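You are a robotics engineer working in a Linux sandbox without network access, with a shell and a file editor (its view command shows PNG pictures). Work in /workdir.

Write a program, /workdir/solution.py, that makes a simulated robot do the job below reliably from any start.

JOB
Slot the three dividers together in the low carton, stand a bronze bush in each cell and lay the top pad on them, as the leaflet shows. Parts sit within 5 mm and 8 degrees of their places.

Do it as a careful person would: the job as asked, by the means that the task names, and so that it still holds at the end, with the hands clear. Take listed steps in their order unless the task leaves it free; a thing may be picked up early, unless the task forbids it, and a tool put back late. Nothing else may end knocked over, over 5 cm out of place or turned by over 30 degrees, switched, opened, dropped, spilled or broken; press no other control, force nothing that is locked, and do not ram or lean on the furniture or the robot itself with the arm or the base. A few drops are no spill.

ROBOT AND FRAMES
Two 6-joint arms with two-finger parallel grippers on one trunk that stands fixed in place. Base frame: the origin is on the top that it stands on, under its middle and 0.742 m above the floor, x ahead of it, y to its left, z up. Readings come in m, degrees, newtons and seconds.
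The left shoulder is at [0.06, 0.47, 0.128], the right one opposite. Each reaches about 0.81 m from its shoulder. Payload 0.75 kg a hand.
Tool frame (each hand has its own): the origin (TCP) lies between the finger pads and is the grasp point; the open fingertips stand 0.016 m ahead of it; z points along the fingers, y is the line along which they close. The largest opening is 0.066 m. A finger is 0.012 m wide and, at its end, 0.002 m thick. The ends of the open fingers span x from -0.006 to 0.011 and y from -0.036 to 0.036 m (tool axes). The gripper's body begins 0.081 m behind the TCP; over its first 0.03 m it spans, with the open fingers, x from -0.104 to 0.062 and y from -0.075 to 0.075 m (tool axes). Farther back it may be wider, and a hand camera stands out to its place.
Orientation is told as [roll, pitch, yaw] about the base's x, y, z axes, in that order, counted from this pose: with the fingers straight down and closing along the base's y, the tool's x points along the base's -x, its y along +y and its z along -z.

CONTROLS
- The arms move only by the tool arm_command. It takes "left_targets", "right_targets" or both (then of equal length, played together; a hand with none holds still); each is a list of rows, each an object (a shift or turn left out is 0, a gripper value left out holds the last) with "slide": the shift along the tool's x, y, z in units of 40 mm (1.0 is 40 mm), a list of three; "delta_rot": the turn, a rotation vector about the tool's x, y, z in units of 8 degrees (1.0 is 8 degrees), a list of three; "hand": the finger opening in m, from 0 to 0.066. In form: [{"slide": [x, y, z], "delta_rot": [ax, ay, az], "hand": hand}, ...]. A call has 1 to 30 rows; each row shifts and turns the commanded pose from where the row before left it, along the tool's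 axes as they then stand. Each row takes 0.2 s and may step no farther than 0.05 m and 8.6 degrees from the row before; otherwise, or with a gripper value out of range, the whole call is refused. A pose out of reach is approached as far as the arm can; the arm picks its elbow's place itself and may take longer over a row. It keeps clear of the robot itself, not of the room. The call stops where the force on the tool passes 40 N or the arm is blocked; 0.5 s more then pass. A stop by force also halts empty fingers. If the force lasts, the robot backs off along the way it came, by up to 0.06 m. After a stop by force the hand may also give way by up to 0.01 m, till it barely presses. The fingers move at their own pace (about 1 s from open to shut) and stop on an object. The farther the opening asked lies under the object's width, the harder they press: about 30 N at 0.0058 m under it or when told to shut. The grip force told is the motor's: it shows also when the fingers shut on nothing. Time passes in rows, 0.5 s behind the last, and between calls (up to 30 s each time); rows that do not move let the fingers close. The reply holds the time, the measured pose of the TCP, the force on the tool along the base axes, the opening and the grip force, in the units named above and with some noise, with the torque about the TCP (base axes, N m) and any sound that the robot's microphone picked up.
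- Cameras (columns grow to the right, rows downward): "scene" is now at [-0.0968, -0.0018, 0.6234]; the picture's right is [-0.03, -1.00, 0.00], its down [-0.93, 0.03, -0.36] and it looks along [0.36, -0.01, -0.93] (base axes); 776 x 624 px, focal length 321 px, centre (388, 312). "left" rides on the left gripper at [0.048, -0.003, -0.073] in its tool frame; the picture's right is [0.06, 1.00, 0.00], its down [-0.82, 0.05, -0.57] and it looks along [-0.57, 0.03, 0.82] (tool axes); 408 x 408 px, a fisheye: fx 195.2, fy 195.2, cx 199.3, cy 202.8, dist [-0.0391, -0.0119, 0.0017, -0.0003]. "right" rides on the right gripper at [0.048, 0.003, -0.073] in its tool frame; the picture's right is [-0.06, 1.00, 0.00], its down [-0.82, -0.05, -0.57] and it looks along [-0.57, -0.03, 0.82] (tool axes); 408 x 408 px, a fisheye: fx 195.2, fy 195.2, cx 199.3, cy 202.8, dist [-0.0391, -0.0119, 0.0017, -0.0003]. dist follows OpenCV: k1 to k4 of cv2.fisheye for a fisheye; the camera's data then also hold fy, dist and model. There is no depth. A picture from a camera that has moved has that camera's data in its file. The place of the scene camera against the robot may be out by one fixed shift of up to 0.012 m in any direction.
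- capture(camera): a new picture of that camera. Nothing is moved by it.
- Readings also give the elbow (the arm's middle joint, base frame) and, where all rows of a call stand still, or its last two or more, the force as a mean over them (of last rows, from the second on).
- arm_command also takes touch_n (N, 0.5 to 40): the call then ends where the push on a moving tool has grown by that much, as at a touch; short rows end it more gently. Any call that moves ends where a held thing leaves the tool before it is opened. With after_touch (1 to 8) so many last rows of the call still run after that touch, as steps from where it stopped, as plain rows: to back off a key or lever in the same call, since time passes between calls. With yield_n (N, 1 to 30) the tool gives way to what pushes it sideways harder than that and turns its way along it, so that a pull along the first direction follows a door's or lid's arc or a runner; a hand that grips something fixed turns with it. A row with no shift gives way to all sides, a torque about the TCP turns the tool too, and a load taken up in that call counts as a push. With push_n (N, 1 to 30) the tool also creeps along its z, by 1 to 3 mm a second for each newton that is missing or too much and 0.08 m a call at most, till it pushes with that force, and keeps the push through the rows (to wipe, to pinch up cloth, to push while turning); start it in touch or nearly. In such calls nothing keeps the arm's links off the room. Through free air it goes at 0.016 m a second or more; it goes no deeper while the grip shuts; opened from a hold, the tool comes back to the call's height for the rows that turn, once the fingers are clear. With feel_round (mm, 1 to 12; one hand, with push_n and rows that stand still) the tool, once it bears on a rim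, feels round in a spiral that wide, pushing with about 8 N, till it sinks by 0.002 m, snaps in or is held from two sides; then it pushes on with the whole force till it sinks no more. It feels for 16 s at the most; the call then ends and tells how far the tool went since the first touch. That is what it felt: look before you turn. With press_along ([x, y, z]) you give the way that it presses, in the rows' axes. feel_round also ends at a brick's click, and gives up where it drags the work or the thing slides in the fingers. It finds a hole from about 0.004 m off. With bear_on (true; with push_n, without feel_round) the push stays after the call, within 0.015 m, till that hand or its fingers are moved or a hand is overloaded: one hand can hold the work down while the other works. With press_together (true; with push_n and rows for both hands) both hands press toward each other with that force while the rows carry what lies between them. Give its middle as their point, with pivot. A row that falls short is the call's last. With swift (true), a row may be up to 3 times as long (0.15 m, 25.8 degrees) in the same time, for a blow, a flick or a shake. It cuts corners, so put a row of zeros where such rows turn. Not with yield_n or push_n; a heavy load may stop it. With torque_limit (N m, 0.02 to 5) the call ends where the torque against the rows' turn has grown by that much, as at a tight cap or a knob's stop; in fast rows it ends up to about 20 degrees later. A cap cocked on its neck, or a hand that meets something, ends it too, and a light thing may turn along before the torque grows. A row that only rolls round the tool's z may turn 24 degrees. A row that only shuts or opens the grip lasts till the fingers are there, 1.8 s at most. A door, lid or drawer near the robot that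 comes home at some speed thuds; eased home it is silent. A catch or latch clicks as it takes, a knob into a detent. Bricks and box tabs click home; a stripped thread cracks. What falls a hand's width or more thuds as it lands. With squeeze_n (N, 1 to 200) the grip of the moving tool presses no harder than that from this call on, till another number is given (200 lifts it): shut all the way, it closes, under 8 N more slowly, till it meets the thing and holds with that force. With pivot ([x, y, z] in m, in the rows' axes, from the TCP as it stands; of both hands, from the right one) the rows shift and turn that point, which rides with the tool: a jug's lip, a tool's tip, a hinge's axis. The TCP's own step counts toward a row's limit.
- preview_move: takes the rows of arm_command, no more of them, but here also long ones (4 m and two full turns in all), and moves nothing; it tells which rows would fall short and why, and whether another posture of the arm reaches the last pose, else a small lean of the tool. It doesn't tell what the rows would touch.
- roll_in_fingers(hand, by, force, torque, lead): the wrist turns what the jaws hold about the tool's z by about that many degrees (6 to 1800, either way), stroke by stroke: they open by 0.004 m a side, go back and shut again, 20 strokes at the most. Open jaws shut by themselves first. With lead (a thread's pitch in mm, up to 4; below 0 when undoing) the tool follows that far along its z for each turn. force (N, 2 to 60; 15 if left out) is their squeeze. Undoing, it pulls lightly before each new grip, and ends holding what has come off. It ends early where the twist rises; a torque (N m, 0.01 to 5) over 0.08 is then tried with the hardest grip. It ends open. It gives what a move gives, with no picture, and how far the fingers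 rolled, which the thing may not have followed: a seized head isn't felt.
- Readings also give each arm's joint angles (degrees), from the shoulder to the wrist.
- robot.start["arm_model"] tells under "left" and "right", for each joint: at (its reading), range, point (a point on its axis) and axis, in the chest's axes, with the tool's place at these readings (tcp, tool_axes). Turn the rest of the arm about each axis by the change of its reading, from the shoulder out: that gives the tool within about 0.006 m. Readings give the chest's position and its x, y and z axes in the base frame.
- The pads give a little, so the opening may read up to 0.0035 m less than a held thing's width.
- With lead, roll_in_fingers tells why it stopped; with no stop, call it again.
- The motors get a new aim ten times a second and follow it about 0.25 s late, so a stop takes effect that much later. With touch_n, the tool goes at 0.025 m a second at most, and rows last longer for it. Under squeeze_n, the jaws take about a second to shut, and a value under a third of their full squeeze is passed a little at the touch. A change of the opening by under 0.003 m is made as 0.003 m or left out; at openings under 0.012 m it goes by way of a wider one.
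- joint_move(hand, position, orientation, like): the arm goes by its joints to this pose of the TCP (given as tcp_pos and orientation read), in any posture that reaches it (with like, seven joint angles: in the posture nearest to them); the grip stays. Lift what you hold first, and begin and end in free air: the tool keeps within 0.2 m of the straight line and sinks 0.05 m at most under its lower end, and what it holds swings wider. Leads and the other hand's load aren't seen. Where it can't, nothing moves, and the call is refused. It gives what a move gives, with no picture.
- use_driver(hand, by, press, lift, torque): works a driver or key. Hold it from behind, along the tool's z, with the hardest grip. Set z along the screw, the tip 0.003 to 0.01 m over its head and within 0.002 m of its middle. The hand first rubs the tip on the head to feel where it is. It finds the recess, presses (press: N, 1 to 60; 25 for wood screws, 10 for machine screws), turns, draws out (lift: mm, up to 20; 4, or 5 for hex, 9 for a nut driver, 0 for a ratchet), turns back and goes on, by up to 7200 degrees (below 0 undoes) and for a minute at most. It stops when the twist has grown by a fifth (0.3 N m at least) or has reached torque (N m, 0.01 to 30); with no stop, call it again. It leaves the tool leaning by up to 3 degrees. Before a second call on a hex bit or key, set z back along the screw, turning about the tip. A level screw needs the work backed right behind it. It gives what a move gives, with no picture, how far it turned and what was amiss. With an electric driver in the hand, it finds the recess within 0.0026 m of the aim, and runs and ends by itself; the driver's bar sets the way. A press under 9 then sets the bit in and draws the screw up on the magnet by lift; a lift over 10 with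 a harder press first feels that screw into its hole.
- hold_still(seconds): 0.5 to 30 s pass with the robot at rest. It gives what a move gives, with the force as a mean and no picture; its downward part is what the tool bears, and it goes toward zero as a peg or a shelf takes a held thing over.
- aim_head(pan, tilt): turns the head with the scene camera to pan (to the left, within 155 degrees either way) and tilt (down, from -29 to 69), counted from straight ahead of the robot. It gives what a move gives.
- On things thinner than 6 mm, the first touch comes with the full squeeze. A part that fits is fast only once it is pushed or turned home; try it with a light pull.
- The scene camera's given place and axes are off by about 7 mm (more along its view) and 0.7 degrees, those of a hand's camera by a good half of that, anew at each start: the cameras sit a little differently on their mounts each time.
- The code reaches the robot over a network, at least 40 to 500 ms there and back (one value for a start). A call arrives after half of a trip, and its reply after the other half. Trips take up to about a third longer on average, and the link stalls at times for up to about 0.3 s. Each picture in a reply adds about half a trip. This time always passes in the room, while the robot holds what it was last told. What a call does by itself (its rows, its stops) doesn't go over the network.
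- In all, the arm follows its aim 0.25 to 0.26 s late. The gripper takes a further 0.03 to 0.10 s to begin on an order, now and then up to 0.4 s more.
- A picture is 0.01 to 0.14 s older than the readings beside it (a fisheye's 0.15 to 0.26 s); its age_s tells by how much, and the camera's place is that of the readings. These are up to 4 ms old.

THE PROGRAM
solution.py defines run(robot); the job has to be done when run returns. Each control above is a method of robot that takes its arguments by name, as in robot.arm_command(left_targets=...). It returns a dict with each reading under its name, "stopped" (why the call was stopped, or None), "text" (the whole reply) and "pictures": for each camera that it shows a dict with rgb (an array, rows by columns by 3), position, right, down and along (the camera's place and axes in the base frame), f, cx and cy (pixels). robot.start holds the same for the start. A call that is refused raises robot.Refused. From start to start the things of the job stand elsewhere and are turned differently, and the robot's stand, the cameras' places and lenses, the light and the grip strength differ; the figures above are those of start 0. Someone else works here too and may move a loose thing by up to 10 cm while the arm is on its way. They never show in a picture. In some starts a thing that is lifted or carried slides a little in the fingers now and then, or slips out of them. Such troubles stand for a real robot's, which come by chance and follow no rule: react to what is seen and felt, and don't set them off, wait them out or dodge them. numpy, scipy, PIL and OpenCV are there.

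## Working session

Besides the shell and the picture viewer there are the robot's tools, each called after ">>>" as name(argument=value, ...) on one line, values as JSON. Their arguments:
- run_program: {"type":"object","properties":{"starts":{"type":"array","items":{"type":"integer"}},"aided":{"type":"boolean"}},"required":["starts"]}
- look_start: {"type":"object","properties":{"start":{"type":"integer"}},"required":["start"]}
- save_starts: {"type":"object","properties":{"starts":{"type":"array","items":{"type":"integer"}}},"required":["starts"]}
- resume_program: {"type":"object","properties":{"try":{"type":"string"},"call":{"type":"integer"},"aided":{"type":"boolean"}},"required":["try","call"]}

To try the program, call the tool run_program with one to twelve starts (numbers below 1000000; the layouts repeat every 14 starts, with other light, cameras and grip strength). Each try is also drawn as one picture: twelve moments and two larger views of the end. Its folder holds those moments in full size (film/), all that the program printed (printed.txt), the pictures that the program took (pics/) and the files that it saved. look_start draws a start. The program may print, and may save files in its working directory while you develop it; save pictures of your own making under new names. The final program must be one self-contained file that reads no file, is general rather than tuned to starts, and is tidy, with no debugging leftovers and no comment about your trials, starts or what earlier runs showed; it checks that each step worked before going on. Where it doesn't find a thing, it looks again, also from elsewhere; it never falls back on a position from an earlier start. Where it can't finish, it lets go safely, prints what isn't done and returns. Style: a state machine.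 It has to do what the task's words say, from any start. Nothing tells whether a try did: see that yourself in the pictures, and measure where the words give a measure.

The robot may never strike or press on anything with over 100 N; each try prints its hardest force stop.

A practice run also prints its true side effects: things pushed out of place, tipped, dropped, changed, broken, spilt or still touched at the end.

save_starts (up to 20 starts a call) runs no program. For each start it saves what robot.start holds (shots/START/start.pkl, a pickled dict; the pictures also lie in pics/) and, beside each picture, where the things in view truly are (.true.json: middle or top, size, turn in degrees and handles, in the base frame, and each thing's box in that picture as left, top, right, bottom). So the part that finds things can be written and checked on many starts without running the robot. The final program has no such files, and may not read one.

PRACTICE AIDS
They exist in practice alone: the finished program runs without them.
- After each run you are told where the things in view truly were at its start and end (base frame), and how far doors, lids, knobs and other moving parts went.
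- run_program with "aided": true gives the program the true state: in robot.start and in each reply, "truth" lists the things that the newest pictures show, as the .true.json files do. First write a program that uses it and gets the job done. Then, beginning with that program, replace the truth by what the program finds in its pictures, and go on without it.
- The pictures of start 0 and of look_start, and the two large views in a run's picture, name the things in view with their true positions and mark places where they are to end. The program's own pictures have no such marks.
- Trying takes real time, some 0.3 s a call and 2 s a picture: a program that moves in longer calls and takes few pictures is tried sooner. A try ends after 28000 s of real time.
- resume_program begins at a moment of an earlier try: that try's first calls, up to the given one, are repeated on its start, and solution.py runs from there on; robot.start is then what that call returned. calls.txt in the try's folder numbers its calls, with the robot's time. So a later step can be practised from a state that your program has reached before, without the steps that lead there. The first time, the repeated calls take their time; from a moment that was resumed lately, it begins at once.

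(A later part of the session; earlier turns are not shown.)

```bash
cd /workdir && cat src/j_bench.py src/k_plan.py
```

```text
# --------------------------------------------------------------------------
# The bench: the robot, the things, and looking at them
# --------------------------------------------------------------------------

# How far a thing may be off, or may have moved unseen.
STILL = np.zeros(6)
JOSTLED = doubt((0.5, 0.5, 0.05), (0.05, 0.05, 0.4))
IN_GROOVE = doubt((1.5, 0.4, 0.3), (1.0, 0.2, 0.4))
JUST_FOUND = doubt((5, 5, 0.15), (0.1, 0.1, 6))
FALLEN = doubt(1.2, 2)
NUDGED = doubt((0.4, 0.4, 0.05), (0.3, 0.3, 5))
SLID = doubt((1.5, 0.05, 1.5), (0.1, 3.0, 0.1))

# Views with a hand's camera: swivel and tilt in degrees, and distance.
GAUGING_VIEWS = ((0, 0, 0.18), (-50, 0, 0.15), (50, 0, 0.15), (70, 30, 0.16), (-70, 30, 0.16), (0, 25, 0.15))
HUNTING_VIEWS = ((0, 0, 0.2), (-65, 35, 0.22), (0, 38, 0.22), (65, 35, 0.22))
HEAD_AIMS = ((-70, 55), (0, 45), (70, 55), (0, 68))


def turned(stance, period, step):
    return [flat_pose(0, 0, 0, yaw * DEG) @ stance for yaw in range(0, period, step)]


UPRIGHT = np.eye(4)
ON_ITS_SIDE = pose(BUSH_RADIUS * Z, rot(-Y * math.pi / 2))
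ON_END = pose(BUSH_LENGTH / 2 * Z)
STANCES = {CARTON: [turned(UPRIGHT, 180, 6)], HOLDER: [turned(UPRIGHT, 360, 6)], PAD: [turned(UPRIGHT, 180, 6)],
           BUSH: [turned(ON_ITS_SIDE, 180, 10), [ON_END]], LONG_DIVIDER: [], SHORT_DIVIDER: []}


def viewpoint(arm, spot, azimuth, tilt, distance, aside=-0.08):
    """The tool pose from which the hand's camera sees a spot, clear of the fingers."""
    R = rot(Z * azimuth) @ rot(-Y * tilt) @ FINGERS_DOWN
    return pose(spot - R @ (arm.camera.local[:3, 3] + distance * unit((aside, 0, 1))), R)


def centre_of(thing):
    return apply(thing.pose, middle(thing.shape))


def touching(thing, other):
    rim = np.pad(apply(thing.pose, thing.shape.outline(X)[0]), ((0, 0), (0, 1)))
    return box_gaps(rim, other.shape.boxes, other.pose[None]).min() < 4 * MM


class View:
    """A picture, the camera that took it, and how exactly that camera can place a thing."""

    def __init__(self, picture, camera, noise):
        self.picture, self.camera, self.noise = picture, camera, noise


class Bench:
    def __init__(self, robot):
        self.robot, self.errors = robot, Filter()
        self.arms = [Arm(self.errors, side, self.call, robot.start) for side in SIDES]
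        self.head = Frame(self.errors, STILL)
        self.scene_camera = Frame(self.errors, doubt((8, 8, 10), 0.7), self.head)
        self.table = Frame(self.errors, doubt((0, 0, 7), 0))
        self.carton = Thing(self.errors, "carton", CARTON)
        self.holder = Thing(self.errors, "divider holder", HOLDER)
        self.long_divider = Thing(self.errors, "long divider", LONG_DIVIDER)
        self.dividers = [self.long_divider] + [Thing(self.errors, "short divider", SHORT_DIVIDER) for _ in range(2)]
        self.bushes = [Thing(self.errors, "bush", BUSH) for _ in CELLS]
        self.pad = Thing(self.errors, "top pad", PAD)
        self.parts = self.dividers + self.bushes + [self.pad]
        self.things = [self.carton, self.holder, self.pad] + self.dividers + self.bushes
        self.leaflet = None
        for divider, groove in zip(self.dividers, GROOVES):
            divider.put(self.holder, groove, IN_GROOVE)

    def call(self, name, **arguments):
        try:
            reply = getattr(self.robot, name)(**arguments)
        except self.robot.Refused as refusal:
            raise Hindered(f"{name} was refused: {refusal}") from None
        for arm in self.arms:
            if f"{arm.side}_tcp_pos" in reply:
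                arm.read(reply)
        return reply

    def other(self, arm):
        return self.arms[self.arms[0] is arm]

    def borne_by(self, parent):
        return [thing for thing in self.things if thing.parent is parent]

    def lost(self):
        return self.borne_by(None)

    def located(self):
        """The things whose places are known."""
        lost = self.lost()
        return [thing for thing in self.things if thing not in lost and thing.parent not in lost]

    def bodies(self, without=()):
        """[(shape, pose)] of all that is located."""
        bodies = [(thing.shape, thing.pose) for thing in self.located() if thing not in without]
        if self.carton.parent:
            bodies.append((BATTENS, self.carton.pose))
        return bodies

    def backdrop(self):
        return [] if self.leaflet is None else [(LEAFLET, self.leaflet)]

    # ---- Moving about

    def room(self, arm, without=()):
        held = self.borne_by(arm)
        boxes = [(box, T) for shape, T in self.bodies(held + list(without)) for box in shape.boxes]
        boxes += [(LEAFLET_AND_STAND, T) for _, T in self.backdrop()]
        boxes += ROBOT_BOXES + [(block(3000, 3000, -500, 0), self.table.pose)]
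        load = [(*point, 1 * MM) for thing in held for point in apply(thing.local, thing.shape.outline(X)[0][::6])]
        return Room(arm, boxes, self.other(arm).balls(), np.reshape(load, (-1, 4)))

    def way(self, arm, stops):
        """A free way to the first of these joint angles from which the arm can go on to the others, or None."""
        if any(q is None for q in stops):
            return None
        for path in itertools.islice(self.room(arm).routes(arm.q, stops[0], arm.width), 0, 9, 4):
            if arm.can_follow(path + stops[1:]):
                return path
        return None

    def try_travel(self, arm, poses):
        """Goes to the first of these poses if the arm could go on to the others, and tells whether it did."""
        path = self.way(arm, [arm.joints_for(T) for T in poses])
        if path:
            arm.follow(path)
        return bool(path)

    def send_home(self, arm):
        if np.abs(arm.home - arm.q).max() > 1.5 * DEG:
            path = self.way(arm, [arm.home])
            if not path:
                raise Hindered(f"the {arm.side} arm has no free way")
            arm.follow(path)

    def park(self):
        """Takes both arms out of the way, first one that is not hemmed in."""
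        first = self.arms[0]
        free = any(self.room(first).routes(first.q, first.home, first.width))
        for arm in self.arms if free else self.arms[::-1]:
            self.send_home(arm)
            if not arm.aim_known:
                arm.renew_aim()
            if not self.borne_by(arm):
                arm.open(FULLY_OPEN)

    # ---- Looking

    def look(self, arm=None):
        """A view from an arm's camera or from the head, with the robot's own parts masked."""
        name = arm.side if arm else "scene"
        picture = Picture(self.call("capture", camera=name)["pictures"][name])
        if arm:
            hide_fingers(picture, arm.camera.local, arm.width)
            view = View(picture, arm.camera, doubt(0.15, 0.12))
        else:
            self.head.local = picture.told_pose
            view = View(picture, self.scene_camera, doubt(1.2, 0.7))
        for each in self.arms:
            if each is not arm:
                hide_balls(picture, carried(inv(view.camera.pose), each.balls()))
        return view

    def look_round(self, spot, angles):
        """Yields views of a spot from both hands, one for each (swivel, tilt, distance) that a hand can take."""
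        for arm in self.arms:
            outward = heading(spot - SHOULDER[arm.side])
            for swivel, tilt, distance in angles:
                for farther in (0, 0.03, 0.06):
                    T = viewpoint(arm, spot, outward + swivel * DEG, tilt * DEG, distance + farther)
                    q = arm.joints_for(T)
                    if q is not None and self.room(arm).gap(q, arm.width) > 15 * MM and self.try_travel(arm, [T]):
                        yield self.look(arm)
                        break
            self.park()

    def sight(self, view, without=()):
        return Sight(view.picture, view.camera.pose, self.bodies(without))

    def in_sight(self, view, thing):
        """Whether enough of a thing should show in a view to judge it by."""
        return Outline(self.sight(view, [thing]), thing.shape, thing.pose).share.sum() > 10

    def fit(self, view, thing, play=STILL, whole=False):
        """Fits a thing that may have moved by play; whole takes in what it bears."""
        borne = self.borne_by(thing) if whole else []
        shape = Group([(thing.shape, np.eye(4))] + [(each.shape, each.local) for each in borne])
        H = thing.slope() - carried_over(inv(view.camera.pose) @ thing.pose) @ view.camera.slope()
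        spread = H @ self.errors.P @ H.T + thing.play(play) + np.diag(view.noise ** 2)
        fit = fit_shape(self.sight(view, [thing] + borne), shape, thing.pose, spread)
        return fit, H, spread, offset(thing.pose, fit.pose)

    def measure(self, view, thing, play=STILL, whole=False, support=0.55):
        """Corrects the beliefs by a view of a thing, and tells whether the thing was seen."""
        fit, H, spread, shift = self.fit(view, thing, play, whole)
        if fit.support < support or shift @ np.linalg.solve(spread, shift) > 40:
            return False
        thing.loosen(play)
        self.errors.correct(H, spread, shift, fit.information)
        return True

    def track(self, view, thing):
        """Measures a held thing.  It counts as having slid in the fingers where it then fits clearly better."""
        if self.measure(view, thing, support=0.7):
            return True
        merits = {more: self.fit(view, thing, more * SLID)[0].support - handicap
                  for more, handicap in ((0.5, 0), (2, 0.12), (5, 0.14))}
        return any(self.measure(view, thing, more * SLID, support=0.42)
                   for more in sorted(merits, key=merits.get, reverse=True))

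    def inspect(self, view):
        """Measures the dividers in the carton, which turn at the least touch."""
        for divider in self.dividers:
            if divider.parent is self.carton and self.in_sight(view, divider):
                self.measure(view, divider, NUDGED, support=0.65)

    # ---- Finding what is lost

    def take_stock(self, view):
        """Notes what has left its place on the table."""
        for thing in self.borne_by(self.table):
            fit, _, _, shift = self.fit(view, thing, JUST_FOUND / 3, whole=True)
            if fit.count > 8 and (fit.support < 0.45 or norm(shift[:3]) > 5 * MM or norm(shift[3:]) > 6 * DEG):
                thing.lose()

    def unexplained(self, view):
        """How much each pixel looks like card or bronze that belongs to nothing known."""
        picture = view.picture
        evidence = np.clip((warmth(picture.rgb) - 0.06) / 0.1, 0, 1) * picture.usable
        for shape, T in self.bodies() + self.backdrop():
            evidence[grown(silhouette(picture, shape, inv(view.camera.pose) @ T), 2) > 0] = 0
        return evidence

    def search(self, view):
        """Searches a view for the lost things, as they would stand on the table."""
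        camera = inv(self.table.pose) @ view.camera.pose
        for thing in self.lost():
            parts = [(thing.shape, np.eye(4))] + [(each.shape, each.local) for each in self.borne_by(thing)]
            shape = Group(parts + [(BATTENS, np.eye(4))] * (thing is self.carton))
            evidence, former, candidates = self.unexplained(view), thing.pose, []
            for stances in STANCES[thing.shape]:
                for cover, T in distinct(matches(view.picture, camera, evidence, shape, stances), 4):
                    thing.put(self.table, T, JUST_FOUND)
                    candidates.append((cover + self.fit(view, thing, whole=True)[0].support, T))
            merit, T = max(candidates, key=lambda candidate: candidate[0], default=(0, former))
            thing.put(self.table, T, JUST_FOUND * (2, 2, 1, 1, 1, 1))
            if merit < 1.15 or not self.measure(view, thing, whole=True, support=0.45):
                thing.put(None, former, STILL)

    def search_elsewhere(self):
        """Searches with the head turned other ways and with the hands' cameras."""
        for pan, tilt in HEAD_AIMS:
            self.call("aim_head", pan=pan, tilt=tilt)
            self.search(self.look())
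        for arm in self.arms:
            self.search(self.look(arm))

    def likely_spots(self):
        """Where lost things may be: where they were, at strange patches, at the carton and the holder."""
        view, last = self.look(), [centre_of(thing) for thing in self.lost()]
        patches = cv2.morphologyEx((self.unexplained(view) > 0.5).astype(np.uint8), cv2.MORPH_OPEN, np.ones((3, 3)))
        _, _, stats, centres = cv2.connectedComponentsWithStats(patches)
        strange = [on_level(view.picture, view.camera.pose, centres[k], 15 * MM)
                   for k in np.argsort(-stats[:, 4]) if k > 0 and stats[k, 4] > 50]
        spots = []
        for spot in (list(filter(in_work_area, strange))[:len(last)] + last
                     + [centre_of(self.carton), centre_of(self.holder)] + strange):
            if len(spots) < 6 and in_work_area(spot) and all(norm((spot - other)[:2]) > 45 * MM for other in spots):
                spots.append(np.r_[spot[:2], self.table.pose[2, 3]])
        return spots

    def hunt(self, spot):
        """Looks at a spot from all round, checks what is known there, and finds lost things however they lie."""
        anchors = [thing for thing in (self.carton, self.holder) if thing.parent]
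        anchor = min(anchors, key=lambda thing: norm(centre_of(thing) - spot), default=self.table)
        shots = []
        for view in self.look_round(spot + 35 * MM * Z, HUNTING_VIEWS):
            if anchors:
                self.measure(view, anchor, STILL if shots else JUST_FOUND / 3)
            shots.append((view.picture, inv(anchor.pose) @ view.camera.pose))
        if len(shots) > 1:
            self.sort_out([(picture, anchor.pose @ camera) for picture, camera in shots], spot)

    def sort_out(self, shots, spot):
        """Brings the beliefs about what lies round a spot into line with shots [(picture, camera pose)]."""
        def sights(without=()):
            return [Sight(picture, camera, self.bodies(without) + self.backdrop()) for picture, camera in shots]

        doubted = []
        for thing in self.located():
            if thing in self.parts and norm((centre_of(thing) - spot)[:2]) < 90 * MM:
                fit = refine(sights([thing]), thing.shape, thing.pose, thing.pose, np.diag(FALLEN ** -2), FINE_ROUNDS)
                stayed = fit.support > 0.6 and alike(thing.shape, thing.pose, fit.pose, 2 * MM, 3 * DEG)
                doubted += [thing] * (fit.count > 40 and not stayed)
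        for thing in doubted:
            thing.lose()
        while self.lost():
            clues = Clues(sights(), spot)
            merit, thing, T = max(self.findings(clues, doubted), key=lambda finding: finding[0])
            if merit < 20:
                break
            self.note(thing, min((T, T @ HALF_TURN), key=lambda T: norm(offset(thing.pose, T)[3:])))

    def findings(self, clues, doubted):
        """Yields (merit, thing, pose) for the lost things.  A likely place needs less evidence than any other."""
        for thing in self.lost():
            if thing in doubted:
                evidence, fit = clues.best_of(thing.shape, [thing.pose], np.diag(FALLEN ** -2))
                yield 3 * evidence + 40 * (clues.overlap(thing.shape, fit.pose) < 5), thing, fit.pose
        strays = sorted(self.lost(), key=lambda thing: thing not in doubted)
        for thing in {thing.shape: thing for thing in strays}.values():
            evidence, fit = clues.locate(thing.shape)
            yield evidence, thing, fit.pose
            places = [thing.pose, upended(thing.shape, thing.pose)]
            places += [self.carton.pose @ seat for seat in SEATS.get(thing.shape, [])]
            if thing in self.dividers:
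                places += [self.holder.pose @ shifted(groove, X * x * MM) for groove in GROOVES for x in (-8, 0, 8)]
            evidence, fit = clues.best_of(thing.shape, places, np.diag(FALLEN ** -2) / 9)
            yield 2 * evidence, thing, fit.pose

    def note(self, thing, T):
        """Notes that a thing was found at the pose T: in the carton, on the holder or on the table."""
        for base in (self.carton, self.holder):
            spot = apply(inv(base.pose) @ T, middle(thing.shape))
            if base.parent and thing in self.parts and np.all(np.abs(spot[:2]) < base.shape.boxes[0, 1, :2]):
                thing.put(base, inv(base.pose) @ T, FALLEN)
                return
        thing.put(self.table, inv(self.table.pose) @ T, FALLEN)
        flat = laid_flat(thing.shape, thing.local)
        if alike(thing.shape, thing.local, flat, 3 * MM, 6 * DEG):
            thing.put(self.table, flat, JUST_FOUND / 3)


# --------------------------------------------------------------------------
# Ways to hold the things
# --------------------------------------------------------------------------

PADS = np.array([4, 0, 8.5]) * MM
TIPS = np.array([4, 0, 14.3]) * MM
FULL_SQUEEZE, LIGHT_SQUEEZE = 200, 6


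class Hold:
    """A way to hold a thing: the fingers close on a spot of it (in millimetres) along its direction across.

    The tool is tilted about that direction, and may lean by some degrees until the fingers square the thing.
    met is the thing's pose in the tool's frame before they do, and local its pose after."""

    def __init__(self, spot, tilt, width, opening, cost=0.0, across=Y, lean=0, edgewise=False, graze=0):
        tool = pose(np.array(spot) * MM, swing(Y, across) @ rot(Y * tilt * DEG) @ FINGERS_DOWN)
        self.pinch, self.squeeze = (TIPS, LIGHT_SQUEEZE) if edgewise else (PADS, FULL_SQUEEZE)
        self.local, self.met = (pose(self.pinch, rot(X * angle * DEG)) @ inv(tool) for angle in (0, lean))
        self.width, self.opening, self.cost = width * MM, opening * MM, cost + abs(lean) / 12
        self.graze = (graze + 2.5 * edgewise) * MM

    def squared(self, local):
        """The pose in the tool's frame that a thing takes from local as the fingers close on it."""
        error = local @ inv(self.local)
        error = pose(self.pinch, swing(error[:3, 1], Y)) @ shifted(error, -self.pinch)
        return shifted(error, -Y * apply(error, self.pinch)[1]) @ self.local

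    def fits(self, width):
        """Whether fingers that have stopped at this opening hold the thing."""
        return max(1.2 * MM, self.width - 5 * MM) < width < self.width + 1.2 * MM


def rim_holds(centre, across, length, width, places):
    """Holds on the faces of a sheet, all round its rim."""
    spots = [(x, 0, sign * (width / 2 - 7), 90 - 90 * sign) for sign in (1, -1) for x in places]
    spots += [(sign * (length / 2 - 7), 0, z, 90 * sign) for sign in (1, -1) for z in (-14, 0, 14)]
    return [Hold(centre + swing(Y, across) @ spot, tilt + slant, 4, opening, 1 + abs(slant) / 40 + 10 / opening,
                 across, lean)
            for *spot, tilt in spots for slant in (0, -25, 25, -50, 50)
            for lean, opening in ((0, 20), (0, 11), (-18, 17), (18, 17), (-35, 24), (35, 24))]


def edge_holds(places, tongues, level):
    """Light holds on the edges of a divider that lies on its face: across its height, or across a tongue."""
    return ([Hold((x, 0, 24), 0, 48, opening, 3 + abs(x) / 30 + (60 - opening) / 6, across, edgewise=True)
             for x in places for across in (Z, -Z) for opening in (60, 53)]
            + [Hold((x, 0, level), tilt + slant, 33, 35.5, 7 + abs(x) / 30 + abs(slant) / 30, X, edgewise=True)
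               for x in tongues for tilt in (90, -90) for slant in (0, -22, 22, -45, 45)])


# A lying bush is taken aslant near one end, so that the hand stays over the table while it stands the bush up.
# It is then taken by its wall: only so can the fingers follow it into its cell.  A short divider is taken
# beside its slot.
THROUGH_THE_WALL = rot(X * 1.2 * DEG) @ Y
BY_THE_WALL = Hold((0, 12, 27), 0, 5.4, 17, across=THROUGH_THE_WALL)
BY_THE_RIM = Hold((0, 12, 29), 0, 5.4, 9.5, 3, THROUGH_THE_WALL, graze=4)
USUAL_HOLDS = {
    LONG_DIVIDER: [Hold((0, 0, 41), tilt, 4, 22, abs(tilt) / 40) for tilt in (0, -20, 20)],
    SHORT_DIVIDER: [Hold((x, 0, 42), 0, 4, 20, cost) for x, cost in ((-18, 0), (18, 0.5))],
    PAD: [Hold((0, 0, 19), tilt, 4, 26, abs(tilt) / 40) for tilt in (0, -20, 20, -35, 35)],
    BUSH: [Hold((0, 0, 14), tilt, 30, opening, abs(tilt - 47) / 30 + (50 - opening) / 30)
           for tilt in (47, 42, 55, 62) for opening in (50, 42)] + [BY_THE_WALL],
}
# For things that lie badly.  With most of these, the thing has to change hands or be laid down again.
MAKESHIFT_HOLDS = {
    LONG_DIVIDER: rim_holds(24 * Z, Y, 109, 48, (0, -38, 38)) + edge_holds((0, -34, 34), (0, -38, 38), 37),
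    SHORT_DIVIDER: rim_holds(24 * Z, Y, 71, 48, (-18, 18)) + edge_holds((-13, 13, -27, 27), (-19, 19), 11),
    PAD: ([Hold((0, 0, 19), tilt, 4, 26, abs(tilt) / 40, lean=lean) for tilt in (0, -30, 30) for lean in (-25, 25)]
          + rim_holds(2 * Z, Z, 107, 69, (0,)) + rim_holds(2 * Z, -Z, 107, 69, (0,))),
    BUSH: [BY_THE_RIM] + [Hold((0, 0, 18), tilt, 30, 40, 1) for tilt in (0, 25, -25, 42)] + [
        hold for tilt in (90, 70, 110, 55, 125) for hold in (
            Hold((0, 0, 0), tilt, 30, 48, abs(tilt - 90) / 60),
            Hold((0, 0, 12), tilt, 30, 39, abs(tilt - 90) / 60 + 0.5),
            Hold((11, 0, 0), tilt, 50, 63, abs(tilt - 90) / 60 + 0.5, Z))],
}
ALL_HOLDS = {shape: USUAL_HOLDS[shape] + MAKESHIFT_HOLDS[shape] for shape in PACKING_ORDER}
SEATING_HOLDS = {shape: [hold for hold in holds if hold.met[2, 2] < -0.99] for shape, holds in ALL_HOLDS.items()}


def guises(shape, T):
    """The poses that are the same as T for this shape."""
    if shape is not BUSH:
        return [T, T @ HALF_TURN]
    axis = T[:3, 2]
    if abs(axis[2]) > 0.7:
        return [pose(T[:3, 3], swing(Z, axis * np.sign(axis[2])) @ rot(Z * yaw * DEG)) for yaw in range(0, 360, 15)]
    across = unit(np.cross(axis, Z))
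    return [pose(T[:3, 3], np.c_[np.cross(across, axis), s * across, s * axis] @ rot(Z * roll * DEG))
            for s in (1, -1) for roll in (0, -9, 9, -18, 18, -26, 26)]


# --------------------------------------------------------------------------
# Planning: each ways_to_... yields options (cost, values...)
# --------------------------------------------------------------------------

LEAST_GAP = 1.5 * MM
STAND_OFF = 70 * MM
SLACK = 5 * MM
MOST_DROP = 12 * MM
REGRIP_COST = 15
SNAG_COST = 40


def by_ease(options):
    """The values of the possible ones among options, the cheapest first."""
    return [values for cost, *values in sorted(options, key=lambda option: option[0]) if cost < math.inf]


def effort(room, T, width, way):
    """How awkward it is to go straight from the tool pose T by the vector way; infinite if impossible."""
    path, gaps = [], []
    for part in np.linspace(0, 1, 5 if norm(way) else 1):
        q = room.arm.joints_for(shifted(T, part * way))
        gaps.append(-math.inf if q is None else room.gap(q, width))
        if gaps[-1] < LEAST_GAP or (path and np.abs(q - path[-1]).max() > 30 * DEG):
            return math.inf
        path.append(q)
    if norm(offset(room.arm.pose_at(path[0]), T)[3:]) > 0.5 * DEG:
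        return math.inf
    return (np.mean(10 * MM / np.add(gaps, 2 * MM)) + 4 * DEG / (min(map(joint_room, path)) + 0.5 * DEG)
            + (20 * DEG / min(q[4] for q in path)) ** 2 + (50 * DEG / min(q[2] for q in path)) ** 2)


def release_height(room, T, width):
    """How high over its seat a bush has to be let go, so that the opening fingers touch nothing."""
    fingers = finger_balls(width + SLACK)
    return next((height for height in np.arange(0, MOST_DROP, 0.5 * MM)
                 if room.space(carried(shifted(T, Z * height), fingers)) > 3 * MM), MOST_DROP)


def snag(room, shape, T):
    """How badly a shape would catch on others if it were lifted from the pose T."""
    core = np.pad(apply(T, shape.core[::3]), ((0, 0), (0, 1)))
    caught = [np.sum(box_gaps(core + (0, 0, z * MM, 0), room.corners, room.poses) < -0.5 * MM) for z in (2, 8, 15, 30)]
    return SNAG_COST * min(1, max(caught) / 4)


def ways_to_take(room, shape, T, hold):
    """Values: the guise in which a shape at the pose T is taken, as a pose in its own frame."""
    for guise in guises(shape, T):
        tool = guise @ inv(hold.met)
        if tool[2, 2] < -0.3:
            way = way_out(tool)
            awkward = effort(room, shifted(tool, hold.graze * way), hold.opening, STAND_OFF * way)
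            if awkward < math.inf:
                yield hold.cost + 2 * abs(tool[2, 1]) + awkward + snag(room, shape, tool @ hold.local), inv(T) @ guise


def ways_to_seat(room, shape, T, local, width):
    """Values: the guise of the seat T to which a shape is brought that has the pose local in the hand."""
    for guise in guises(shape, T):
        tool = guise @ inv(local)
        if tool[2, 2] < -0.3:
            low = release_height(room, tool, width) if shape is BUSH else 0
            awkward = effort(room, shifted(tool, Z * low), width + SLACK, Z * (75 * MM - low))
            yield awkward + low / (4 * MM), inv(T) @ guise


def ways_to_share(shape, local, opening, holds):
    """Values: a hold and guise for a second hand on a held sheet, and that hand's pose in the first one's frame."""
    for hold, guise in itertools.product(holds, guises(shape, np.eye(4))):
        T = local @ guise @ inv(hold.local)
        if hold.squeeze == FULL_SQUEEZE and np.allclose(hold.met, hold.local) and -0.55 < T[2, 2] < 0.6:
            gap = ball_gap(hand_balls(opening, 8 * MM), carried(T, hand_balls(hold.opening, 8 * MM)))
            if gap > 3 * MM:
                yield hold.cost + 15 * MM / gap - 2 * T[2, 2], hold, guise, T


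def ways_to_meet(giving, taking, between, width):
    """Values: the giving hand's pose, for a taking hand at the pose between in its frame."""
    apart, ahead = unit(Z - between[:3, 2]), unit(Z + between[:3, 2])
    toward = unit(SHOULDER[taking.arm.side] - SHOULDER[giving.arm.side])
    level = np.c_[toward, -Z, np.cross(toward, -Z)] @ np.c_[apart, ahead, np.cross(apart, ahead)].T
    for x, z, pitch, roll in itertools.product((0.2, 0.3), (0.17, 0.23), (0, -30, 30), (0, -15, 15)):
        T = pose((x, 0, z), rot(Y * pitch * DEG) @ rot(X * roll * DEG) @ level)
        U = T @ between
        cost = effort(giving, T, width, -STAND_OFF * T[:3, 2]) + effort(taking, U, FULLY_OPEN, -STAND_OFF * U[:3, 2])
        if cost < math.inf and giving.space(carried(T, giving.load)) > 20 * MM:
            yield cost + 5 * z, T


def ways_to_lay(room, local, stance, spots, takers, hold):
    """Values: a pose on one of the spots for a thing that has the pose local in the hand, and is to rest in a stance.

    One of the takers [(cost, room)] has to get a hold on it there."""
    free = (spot for spot in spots if room.space(np.array([[*spot + 30 * MM * Z, 29 * MM]])) > 0)
    for rank, spot in enumerate(free):
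        for T in (shifted(U, spot) for U in turned(stance, 360, 30)):
            tool, halves = T @ inv(local), (T, pose(T[:3, 3], HALF_TURN[:3, :3] @ T[:3, :3]))
            laying = effort(room, tool, room.arm.opening, STAND_OFF * Z)
            if laying < math.inf and room.space(carried(shifted(tool, 15 * MM * Z), room.load)) > 13 * MM:
                yield rank / 20 + laying + min(cost + effort(taker, U @ inv(hold.local), hold.opening, STAND_OFF * Z)
                                               for cost, taker in takers for U in halves), T


def least(options):
    return min((option[0] for option in options), default=math.inf)
```

```bash
cd /workdir && cat src/i_arm.py src/z_dev.py; cat t36.py; cat sm.sh lg.sh mk.sh
```

```text
# --------------------------------------------------------------------------
# An arm: where it truly is, and how to bring it somewhere despite soft, sticking joints
# --------------------------------------------------------------------------

FULLY_OPEN = 0.066
ZEROS, SAG, BASE, TOOL, STRAY = slice(0, 6), 6, slice(7, 13), slice(13, 19), slice(19, 25)
STRAY_DOUBT = doubt(0.45, (0.22, 0.22, 0.12))
ARM_DOUBT = np.r_[np.array([1.0, 1.3, 1.3, 2.5, 2.5, 2.5]) * DEG, 0.15 * DEG,
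                  doubt((8, 6, 4), (0.3, 0.3, 0.01)), doubt((0.4, 0.4, 0.8), 0.3), STRAY_DOUBT]
STICKING = np.array([0.27, 0.15, 0.45, 0.14, 0.1, 0.29]) * DEG
STICKING_BY_LOAD = np.array([0, 0.075, 0, 0, 0, 0]) * DEG
DROOP = np.array([0, 0.165, 0.165, 0.8, 0.5, 0]) * DEG


class Hindered(Exception):
    """A step could not be done as planned."""


def row(step):
    return {"slide": (step[:3] / 0.04).tolist(), "delta_rot": (step[3:] / (8 * DEG)).tolist()}


def way_out(T):
    """The steepest direction in which a hand at the pose T draws off what is between its fingers."""
    return unit(Z - T[2, 1] * T[:3, 1])


class Arm(Frame):
    def __init__(self, errors, side, call, start):
        super().__init__(errors, ARM_DOUBT)
        self.side, self.call = side, call
        self.faults = np.zeros(len(ARM_DOUBT))
        self.faults[SAG], self.faults[TOOL][2] = -0.3 * DEG, -3.4 * MM
        self.home = RAISED + np.eye(6)[0] * JOINT_SIGN[side] * 12 * DEG
        self.q, self.width, self.opening = self.home, FULLY_OPEN, FULLY_OPEN
        self.read(start)
        self.aim, self.trim, self.aim_known = forward(side, self.q), np.zeros(6), False
        mount = inv(self.aim) @ Picture(start["pictures"][side]).told_pose
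        self.camera = Frame(errors, np.zeros(6), self, mount)

    def read(self, reply):
        q = np.delete(reply[f"{self.side}_joint angles"], 2) * DEG * JOINT_SIGN[self.side]
        turn = Rotation.from_euler("xyz", reply[f"{self.side}_orientation"], degrees=True).as_matrix()
        told = pose(reply[f"{self.side}_tcp_pos"], turn @ FINGERS_DOWN)
        J, W = jacobian(self.side, q), weights_for(0.1 * MM, 0.05 * DEG)
        q += np.linalg.solve(J.T @ W @ J + np.eye(6) / (0.08 * DEG) ** 2,
                             J.T @ W @ offset(forward(self.side, q), told))
        keep = math.exp(-norm(q - self.q) / (50 * DEG))
        self.faults[STRAY] *= keep
        self.errors.fade(slice(self.slot.stop - 6, self.slot.stop), keep, np.diag(STRAY_DOUBT ** 2) * (1 - keep ** 2))
        self.q, self.width = q, reply[f"{self.side}_grip_width"]

    def _true_joints(self, q):
        return q + self.faults[ZEROS] + np.eye(6)[2] * self.faults[SAG] * weight_torques(self.side, q)

    def pose_at(self, q):
        shoulder = pose(SHOULDER[self.side])
        T = nudge(forward(self.side, self._true_joints(q)), self.faults[TOOL] + self.faults[STRAY])
        return nudge(shoulder, self.faults[BASE]) @ inv(shoulder) @ T

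    @property
    def pose(self):
        return self.pose_at(self.q)

    def slope(self):
        joints = jacobian(self.side, self._true_joints(self.q))
        J = np.zeros((6, len(self.errors.P)))
        J[:, self.slot] = np.c_[joints, joints[:, 2] * weight_torques(self.side, self.q)[2],
                                carried_over(shifted(self.pose, -SHOULDER[self.side])), np.eye(6), np.eye(6)]
        return J

    def absorb(self, change):
        self.faults += change

    def balls(self):
        return np.r_[carried(self.pose, hand_balls(self.width)), link_balls(self.side, self.q)]

    def joints_for(self, T):
        """The joint readings at which the tool truly has the pose T, or None."""
        shoulder = pose(SHOULDER[self.side])
        tool = nudge(np.eye(4), self.faults[TOOL] + self.faults[STRAY])
        true = posture(self.side, shoulder @ inv(nudge(shoulder, self.faults[BASE])) @ T @ inv(tool))
        if true is None:
            return None
        q = true
        for _ in range(2):
            q = q + true - self._true_joints(q)
        return q if joint_room(q) > 0 else None

    def _send(self, rows, **options):
        for first in range(0, len(rows), 30):
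            reply = self.call("arm_command", **{f"{self.side}_targets": rows[first:first + 30]}, **options)
            if reply["stopped"] or "out of reach" in reply["text"]:
                self._lose_aim(reply["stopped"] or "out of reach")

    def _lose_aim(self, reason):
        self.aim, self.aim_known = forward(self.side, self._lifted(self.q)), False
        raise Hindered(f"the {self.side} arm did not get there: {reason}")

    def _lifted(self, q):
        return q - DROOP * weight_torques(self.side, q)

    def can_follow(self, path):
        """Asks the robot whether it would get through these joint angles."""
        aims = [self.aim] + [forward(self.side, q) for q in path[::-math.ceil(len(path) / 30)][::-1]]
        rows = [row(offset(a, b)) for a, b in zip(aims, aims[1:])]
        return "would fall short" not in self.call("preview_move", **{f"{self.side}_targets": rows})["text"]

    def follow(self, path):
        """Goes through joint angles, each joint led by what it takes to move it."""
        rows, anchor, sense = [], self.q, np.zeros(6)
        self.trim *= math.exp(-norm(path[-1] - self.q) / (40 * DEG))
        for q in path:
            anchor = np.clip(anchor, q - 0.15 * DEG, q + 0.15 * DEG)
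            sense = (q - anchor) / (0.15 * DEG)
            lead = sense * (STICKING + STICKING_BY_LOAD * np.abs(weight_torques(self.side, q)))
            aim = forward(self.side, self._lifted(q) + self.trim + lead)
            whole = offset(self.aim, aim)
            for left in range(max(1, math.ceil(norm(whole[:3]) / 0.045), math.ceil(norm(whole[3:]) / (8 * DEG))), 0, -1):
                step = offset(self.aim, aim) / left
                rows.append(row(step))
                self.aim = nudge(self.aim, step)
        self._send(rows)
        if norm(offset(forward(self.side, path[-1]), forward(self.side, self.q))[:3]) > 20 * MM:
            self._lose_aim("it is held back")
        self._learn(path[-1], sense)

    def _learn(self, goal, sense):
        self.trim += 0.3 * np.abs(sense) * np.clip(goal - self.q, -0.5 * DEG, 0.5 * DEG)
        self.trim = np.clip(self.trim, -0.8 * DEG, 0.8 * DEG)

    def glide(self, T, pace=10 * MM):
        """Goes straight to the tool pose T, by about so much a row."""
        start = self.pose
        whole = offset(start, T)
        count = max(1, math.ceil(norm(whole[:3]) / pace), math.ceil(norm(whole[3:]) / (4 * DEG)))
        path = [self.joints_for(nudge(start, whole * part)) for part in eased(count)]
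        if any(q is None for q in path):
            raise Hindered(f"the {self.side} arm cannot reach there")
        self.follow(path)

    def withdraw(self, way):
        """Goes straight by the vector way, slowly at first."""
        start = self.pose
        self.glide(shifted(start, unit(way) * min(norm(way), 20 * MM)), 4 * MM)
        if norm(way) > 20 * MM:
            self.glide(shifted(start, way))

    def rise(self, level):
        """Draws the hand up toward a level, as far as the arm can follow."""
        way, length = way_out(self.pose), 0
        while (self.pose[2, 3] + length < level
               and self.joints_for(shifted(self.pose, way * (length + 15 * MM))) is not None):
            length += 10 * MM
        if length:
            self.withdraw(way * length)

    def miss(self, T, point):
        """How far a point of the tool is from where it is at the pose T."""
        return apply(self.pose, point) - apply(T, point)

    def settle(self, T, point=(0, 0, 0), sideways=1.2 * MM, height=1.5 * MM, turn=1.2 * DEG):
        """Corrects the pose until a point of the tool is close enough to its place."""
        for attempt in range(9):
            miss, ease = self.miss(T, point), 1 + 0.12 * attempt
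            if (norm(miss[:2]) < sideways * ease and abs(miss[2]) < height * ease
                    and norm(offset(self.pose, T)[3:]) < turn * ease ** 2):
                return True
            self.glide(T, 5 * MM)
        return False

    def set_fingers(self, width, **options):
        self._send([{"hand": float(width)}] + [row(np.zeros(6))] * 3, **options)

    def open(self, width):
        self.opening = min(width, FULLY_OPEN)
        if abs(self.opening - self.width) > 1 * MM:
            self.set_fingers(self.opening)

    def shut(self, squeeze):
        self.set_fingers(0, squeeze_n=squeeze)

    def let_go(self):
        """Opens as far as before the fingers were shut."""
        self.open(self.opening)

    def renew_aim(self):
        """Makes the commanded pose known again; the hand has to be in free air."""
        q = self._lifted(self.q)
        T = forward(self.side, q)
        turn = Rotation.from_matrix(T[:3, :3] @ FINGERS_DOWN).as_euler("xyz", degrees=True)
        self.call("joint_move", hand=self.side, position=T[:3, 3].tolist(), orientation=turn.tolist(),
                  like=np.insert(q * JOINT_SIGN[self.side] / DEG, 2, 0).tolist())
        self.aim, self.trim, self.aim_known = T, np.zeros(6), True


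# ---- development wrapper: records every call ----
import pickle as _pickle, traceback as _tb, time as _time, os as _os
import builtins as _bi
_OUT = []
def print(*a): _OUT.append(' '.join(map(str, a)))
_LOG = []; _U = np.r_[[MM]*3,[DEG]*3]; _S = {'pic':0,'truth':[],'t':0}
_KNOWN=('t:','left_','right_','chest','head pan','left joints','right joints','taken')
class _Rec:
    def __init__(s, robot):
        s._r = robot; s.start = robot.start; s.Refused = robot.Refused
    def __getattr__(s, name):
        f = getattr(s._r, name)
        def call(**kw):
            try:
                r = f(**kw)
            except s.Refused as e:
                _LOG.append((name, kw, {'refused': str(e)})); print('REFUSED', name, e); raise
            k = dict(r); k['pictures'] = {c: {a: (None if a == 'rgb' else b) for a, b in p.items()} for c, p in r['pictures'].items()}
            _LOG.append((name, kw, k)); _S['t']=r.get('t',_S['t'])
            if name=='capture': _S['pic']+=1; _S['truth']=r.get('truth',[]); _S.update({'carton':t for t in _S['truth'] if 'carton' in t['name']})
            else:
                x=[l for l in r['text'].split('\n') if l and not l.startswith(_KNOWN)]
                if x and (name!='preview_move' or 'would fall short' in r['text']): print('   NOTE',len(_LOG),name,' / '.join(x)[:400])
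            return r
        return call
def _wrap(cls,name,after=None,before=None):
    f=getattr(cls,name)
    def g(self,*a,**k):
        b=before(self,*a,**k) if before else None
        r=f(self,*a,**k)
        if after: after(self,r,b,*a,**k)
        return r
    g.__name__=name; setattr(cls,name,g)
_FITS=[]
_NAMES={id(v):k for k,v in list(globals().items()) if isinstance(v,(Blocks,Tube))}
def _desc(sh): return [(_NAMES[id(s)],T) for s,T in sh.parts] if isinstance(sh,Group) else [(_NAMES[id(sh)],np.eye(4))]
_fs=fit_shape
def fit_shape(sight,shape,guess,spread):
    f=_fs(sight,shape,guess,spread); d=offset(guess,f.pose); picture=sight.picture; cam=inv(sight.to_camera); others=[(s,cam@T) for s,T in sight.bodies]
    _S['fit']=dict(pic=_S['pic'],call=len(_LOG),usable=cv2.imencode('.png',picture.usable)[1],shape=_desc(shape),guess=guess,spread=spread,others=[(_NAMES[id(s)],T) for s,T in others],camera=cam,pose=f.pose,support=f.support,count=f.count,d=d,chi=d@np.linalg.solve(spread,d))
    return f
def _meas(self,ok,b,view,thing,*a,**k):
    if not ok and k.get('support')==0.7: return
    f=_S['fit']; f['ok']=ok; f['cam']=getattr(view.camera.parent,'side','scene'); f['name']=thing.name; f['on']=getattr(thing.parent,'name',None) or getattr(thing.parent,'side','table'); _FITS.append(f)
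    print(f"   f{len(_FITS)-1} {f['cam']} {thing.name}@{f['on']} {'ok' if ok else 'NO'} s{f['support']:.2f} n{f['count']:.0f} chi{f['chi']:.0f}",' '.join(f'{v:.1f}' for v in f['d']/_U))
_wrap(Bench,'measure',_meas)
def _true(*a,**k):
    c=_S.get('carton')
    if c:
        C=flat_pose(*c['centre'][:2],c['foot_top_z'][0],c['yaw']*DEG)
        o=[f"{t['name'][:5]}({' '.join(f'{v:.0f}' for v in apply(inv(C),t['centre'])/MM)} y{wrap(t['yaw']-c['yaw'],90)*('bush' not in t['name']):.0f} t{t['tilt']})" for t in _S['truth'] if 'carton' not in t['name'] and (abs(apply(inv(C),t['centre'])[:2])<(.06,.04)).all()]
        print('   TRUE',*o)
def _bel(j,*a,**k):
    print('   BELIEF',*[f"{t.name[:5]}({' '.join(f'{v:.1f}' for v in t.local[:3,3]/MM)} y{wrap(heading(t.local[:3,0])/DEG,90)*(t.shape is not BUSH):.0f} t{math.acos(min(1,abs(t.local[2,2])))/DEG:.0f})" for t in j.bench.borne_by(j.bench.carton)]); _true()
_wrap(Job,'check',_bel)
def _tr(self,r,b,view):
    l=[t.name for t in self.things if t not in self.located()]
    if l: print('   LOST',l)
_wrap(Bench,'take_stock',_tr)
_MOV=[]
_wrap(Arm,'_learn',before=lambda s,goal,sense:_MOV.append(dict(side=s.side,goal=goal,q=s.q,q0=_S['q0'],sense=sense,trim=s.trim.copy(),aim=s.aim,w=s.width,state=_S.get('state'),call=len(_LOG))))
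_wrap(Arm,'follow',before=lambda s,p:_S.update(q0=s.q))
_wrap(Arm,'miss',lambda s,r,b,*a:_S.setdefault('miss',[]).append(r))
def _low(f):
    def lower(s,a,b,*r):
        _S['miss']=[]
        try: f(s,a,b,*r)
        finally: print(f'   lower {a/MM:.0f}..{b/MM:.0f}',' | '.join(' '.join(f'{v:.1f}' for v in m/MM) for m in _S['miss']))
    return lower
Job.lower=_low(Job.lower)
_lc=locate_camera_on_hand
def locate_camera_on_hand(m,shots):
    r=_lc(m,shots); print('   mount',offset(m,r[0])/_U,round(r[1],2)); return r
_wrap(Arm,'settle',lambda s,r,b,T,point=(0,0,0),*a,**k: print('   settle',len(_LOG)-b,r,(s.miss(T,point)/MM).round(1),round(norm(offset(s.pose,T)[3:])/DEG,1)),lambda *a,**k:len(_LOG))
_wrap(Arm,'shut',lambda s,r,b,w,**k: print('   grip',s.width,_LOG[-1][2][s.side+'_grip_force']))
for _n in ('set_up','gauge','give_up','survey','choose','pick','carry','enter','insert','release','check','recover','lay_aside','press','finish','hand_over','hunt'):
    if hasattr(Job,_n): _wrap(Job,_n,before=lambda s,_n=_n: _S.update(state=_n) or print(f"[{_S['t']:.0f}s c{len(_LOG)}] {_n}",*((s.arm.side,s.thing.name,(s.thing.pose[:3,3]/MM).round(),(s.arm.q/DEG).round(),s.arm.width) if _n in('pick','carry','enter') else ())))
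_fd=Bench.findings
def _where(shape,T): return f"{(apply(T,middle(shape))/MM).round().astype(int)}t{round(math.acos(np.clip(T[2,2],-1,1))/DEG)}"
def _findings(s,*a):
    r=list(_fd(s,*a)); print('   findings',*[f"{t.name[:5]} {m:.0f} {_where(t.shape,T)} |" for m,t,T in sorted(r,key=lambda f:-f[0])[:4]]); return r
Bench.findings=_findings
_HUNTS=[]
_wrap(Bench,'look',lambda s,v,b,*a:setattr(v.picture,'call',len(_LOG)))
def _dump(s,shots,spot):
    idx=lambda p:s.things.index(p) if p in s.things else 'table' if p is s.table else None
    tr=list({(t['name'],tuple(np.round(np.array(t['centre'])/.004))):t for p,_ in shots for t in _LOG[p.call-1][2].get('truth',[])}.values())
    _HUNTS.append(dict(spot=spot,table=s.table.pose,leaflet=s.leaflet,things=[(idx(t.parent),t.local) for t in s.things],truth=tr,views=[(cv2.imencode('.png',p.usable)[1],T,p.call) for p,T in shots]))
    print('   TRULY',*[f"{t['name'][:5]}{(np.array(t['centre'])/MM).round().astype(int)}t{t['tilt']}" for t in tr if norm((t['centre']-spot)[:2])<.1])
_wrap(Bench,'sort_out',before=_dump)
_wrap(Bench,'hunt',before=lambda s,spot:print('   spot',(spot/MM).round(),[t.name for t in s.lost()]))
def _hd(j):
    h=j.hold; T=inv(h.met); print('   hold','usual' if h in USUAL_HOLDS[j.thing.shape] else 'MAKESHIFT',(apply(T,h.pinch)/MM).round(),'points',T[:3,2].round(1),'closes',T[:3,1].round(1),'opening',h.opening,'from',getattr(j.thing.parent,'name',None) or getattr(j.thing.parent,'side','table'))
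_wrap(Job,'pick',before=_hd)
def _inh(j,*a,**k):
    if j.holds[j.arm] in (BY_THE_WALL,BY_THE_RIM): L=j.thing.local; print('   inhand top',(apply(L,25*MM*Z)/MM).round(1),'axis',(-L[:2,2]/DEG).round(1),'w',j.arm.width)
_wrap(Job,'watch',_inh)
_run = run
def run(robot):
    np.set_printoptions(precision=1, suppress=True, linewidth=200)
    try:
        _run(_Rec(robot))
    except Exception:
        print('CRASH',_tb.format_exc())
    finally:
        print('cpu',round(_time.process_time())); open('dev.txt','w').write('\n'.join(_OUT)+'\n')
        _x=[l[:110] for l in _OUT if l.startswith(('Setback','CRASH','Done','Not done','cpu','   DROPPED'))]; _bi.print('\n'.join(_x if len(_x)<9 else _x[:5]+[f'...{len(_x)}']+_x[-3:]))
        _pickle.dump((robot.start, _LOG), open('log.pkl', 'wb')); _pickle.dump(_FITS,open('fits.pkl','wb')); _pickle.dump(_MOV,open('mov.pkl','wb')); _pickle.dump(_HUNTS,open('hunts2.pkl','wb'))
from sim import *
import sys
R=[]
for f in sorted(sum((glob.glob(f'runs/{p}*/fits.pkl') for p in sys.argv[1:]),[])):
    F=pickle.load(open(f,'rb'))
    for i,x in enumerate(F):
        if x['name']=='bush' and x['on']=='carton' and F[i-2]['name']=='bush' and F[i-2]['on'] in SIDES and x['ok'] and F[i-3]['name']=='carton':
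            C1,C0=F[i-1]['pose'],F[i-3]['pose']; b0=inv(C0)@F[i-2]['pose']; b1=inv(C1)@x['pose']; cam=inv(C0)@F[i-2]['camera']
            y=cam[:3,:3]@np.array([1,.05 if x['cam']=='left' else -.05,0]); y=unit(y*(1,1,0)); fw=np.cross(y,Z); fw*=np.sign(fw@cam[:3,2]) 
            d=(b1[:3,3]-b0[:3,3])/MM; ax=b0[:3,2]*np.sign(b0[2,2]); cell=min(CELLS,key=lambda c:norm(c-b1[:2,3]))
            R.append([d@fw,d@y,-d[2],ax@fw/DEG,ax@y/DEG,*cell/MM,*(b0[:2,3]-cell)/MM,*(b1[:2,3]-cell)/MM,heading(fw)/DEG])
            if norm(d[:2])>2.5: print(f.split('/')[1],i,x['cam'][0],np.round(R[-1],1))
R=np.array(R); print('fw y drop tiltfw tilty cell before after heading'); print(len(R),R.mean(0),R.std(0),sep='\n'); print(np.corrcoef(R[:,:5].T)); print(np.percentile(np.linalg.norm(R[:,:2],axis=1),[25,50,75,90,100]),np.percentile(np.linalg.norm(R[:,9:11],axis=1),[25,50,75,90,100]))
#!/bin/sh
# summary of runs
for d in runs/$1*; do echo "== $d $(grep -c '\] check' $d/dev.txt) checks; $(tail -1 $d/dev.txt)"; grep -n -E 'Setback| NO s|CRASH|Error|REFUSED|LOST|False|NOTE [0-9]+ (arm|joint)|chi(1[5-9]|[2-9][0-9]) |cannot|Not done|Done' $d/dev.txt | cut -c1-${3:-170} | head -${2:-14}; done
#!/bin/sh
# lg.sh RUN from-line count : compact log
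grep -n -v -E '^   f[0-9]+ .* ok .*chi[0-9] |settle [0-4] True|NOTE [0-9]+ preview' runs/$1/dev.txt | awk -F: -v a=${2:-1} '$1>=a' | head -${3:-70} | cut -c1-${4:-150}
#!/bin/sh
cd /workdir; cat src/[a-w]_*.py $2 > solution.py; [ "$1" = final ] || cat src/z_dev.py >> solution.py; python3 -c "import solution"; wc -l solution.py
```

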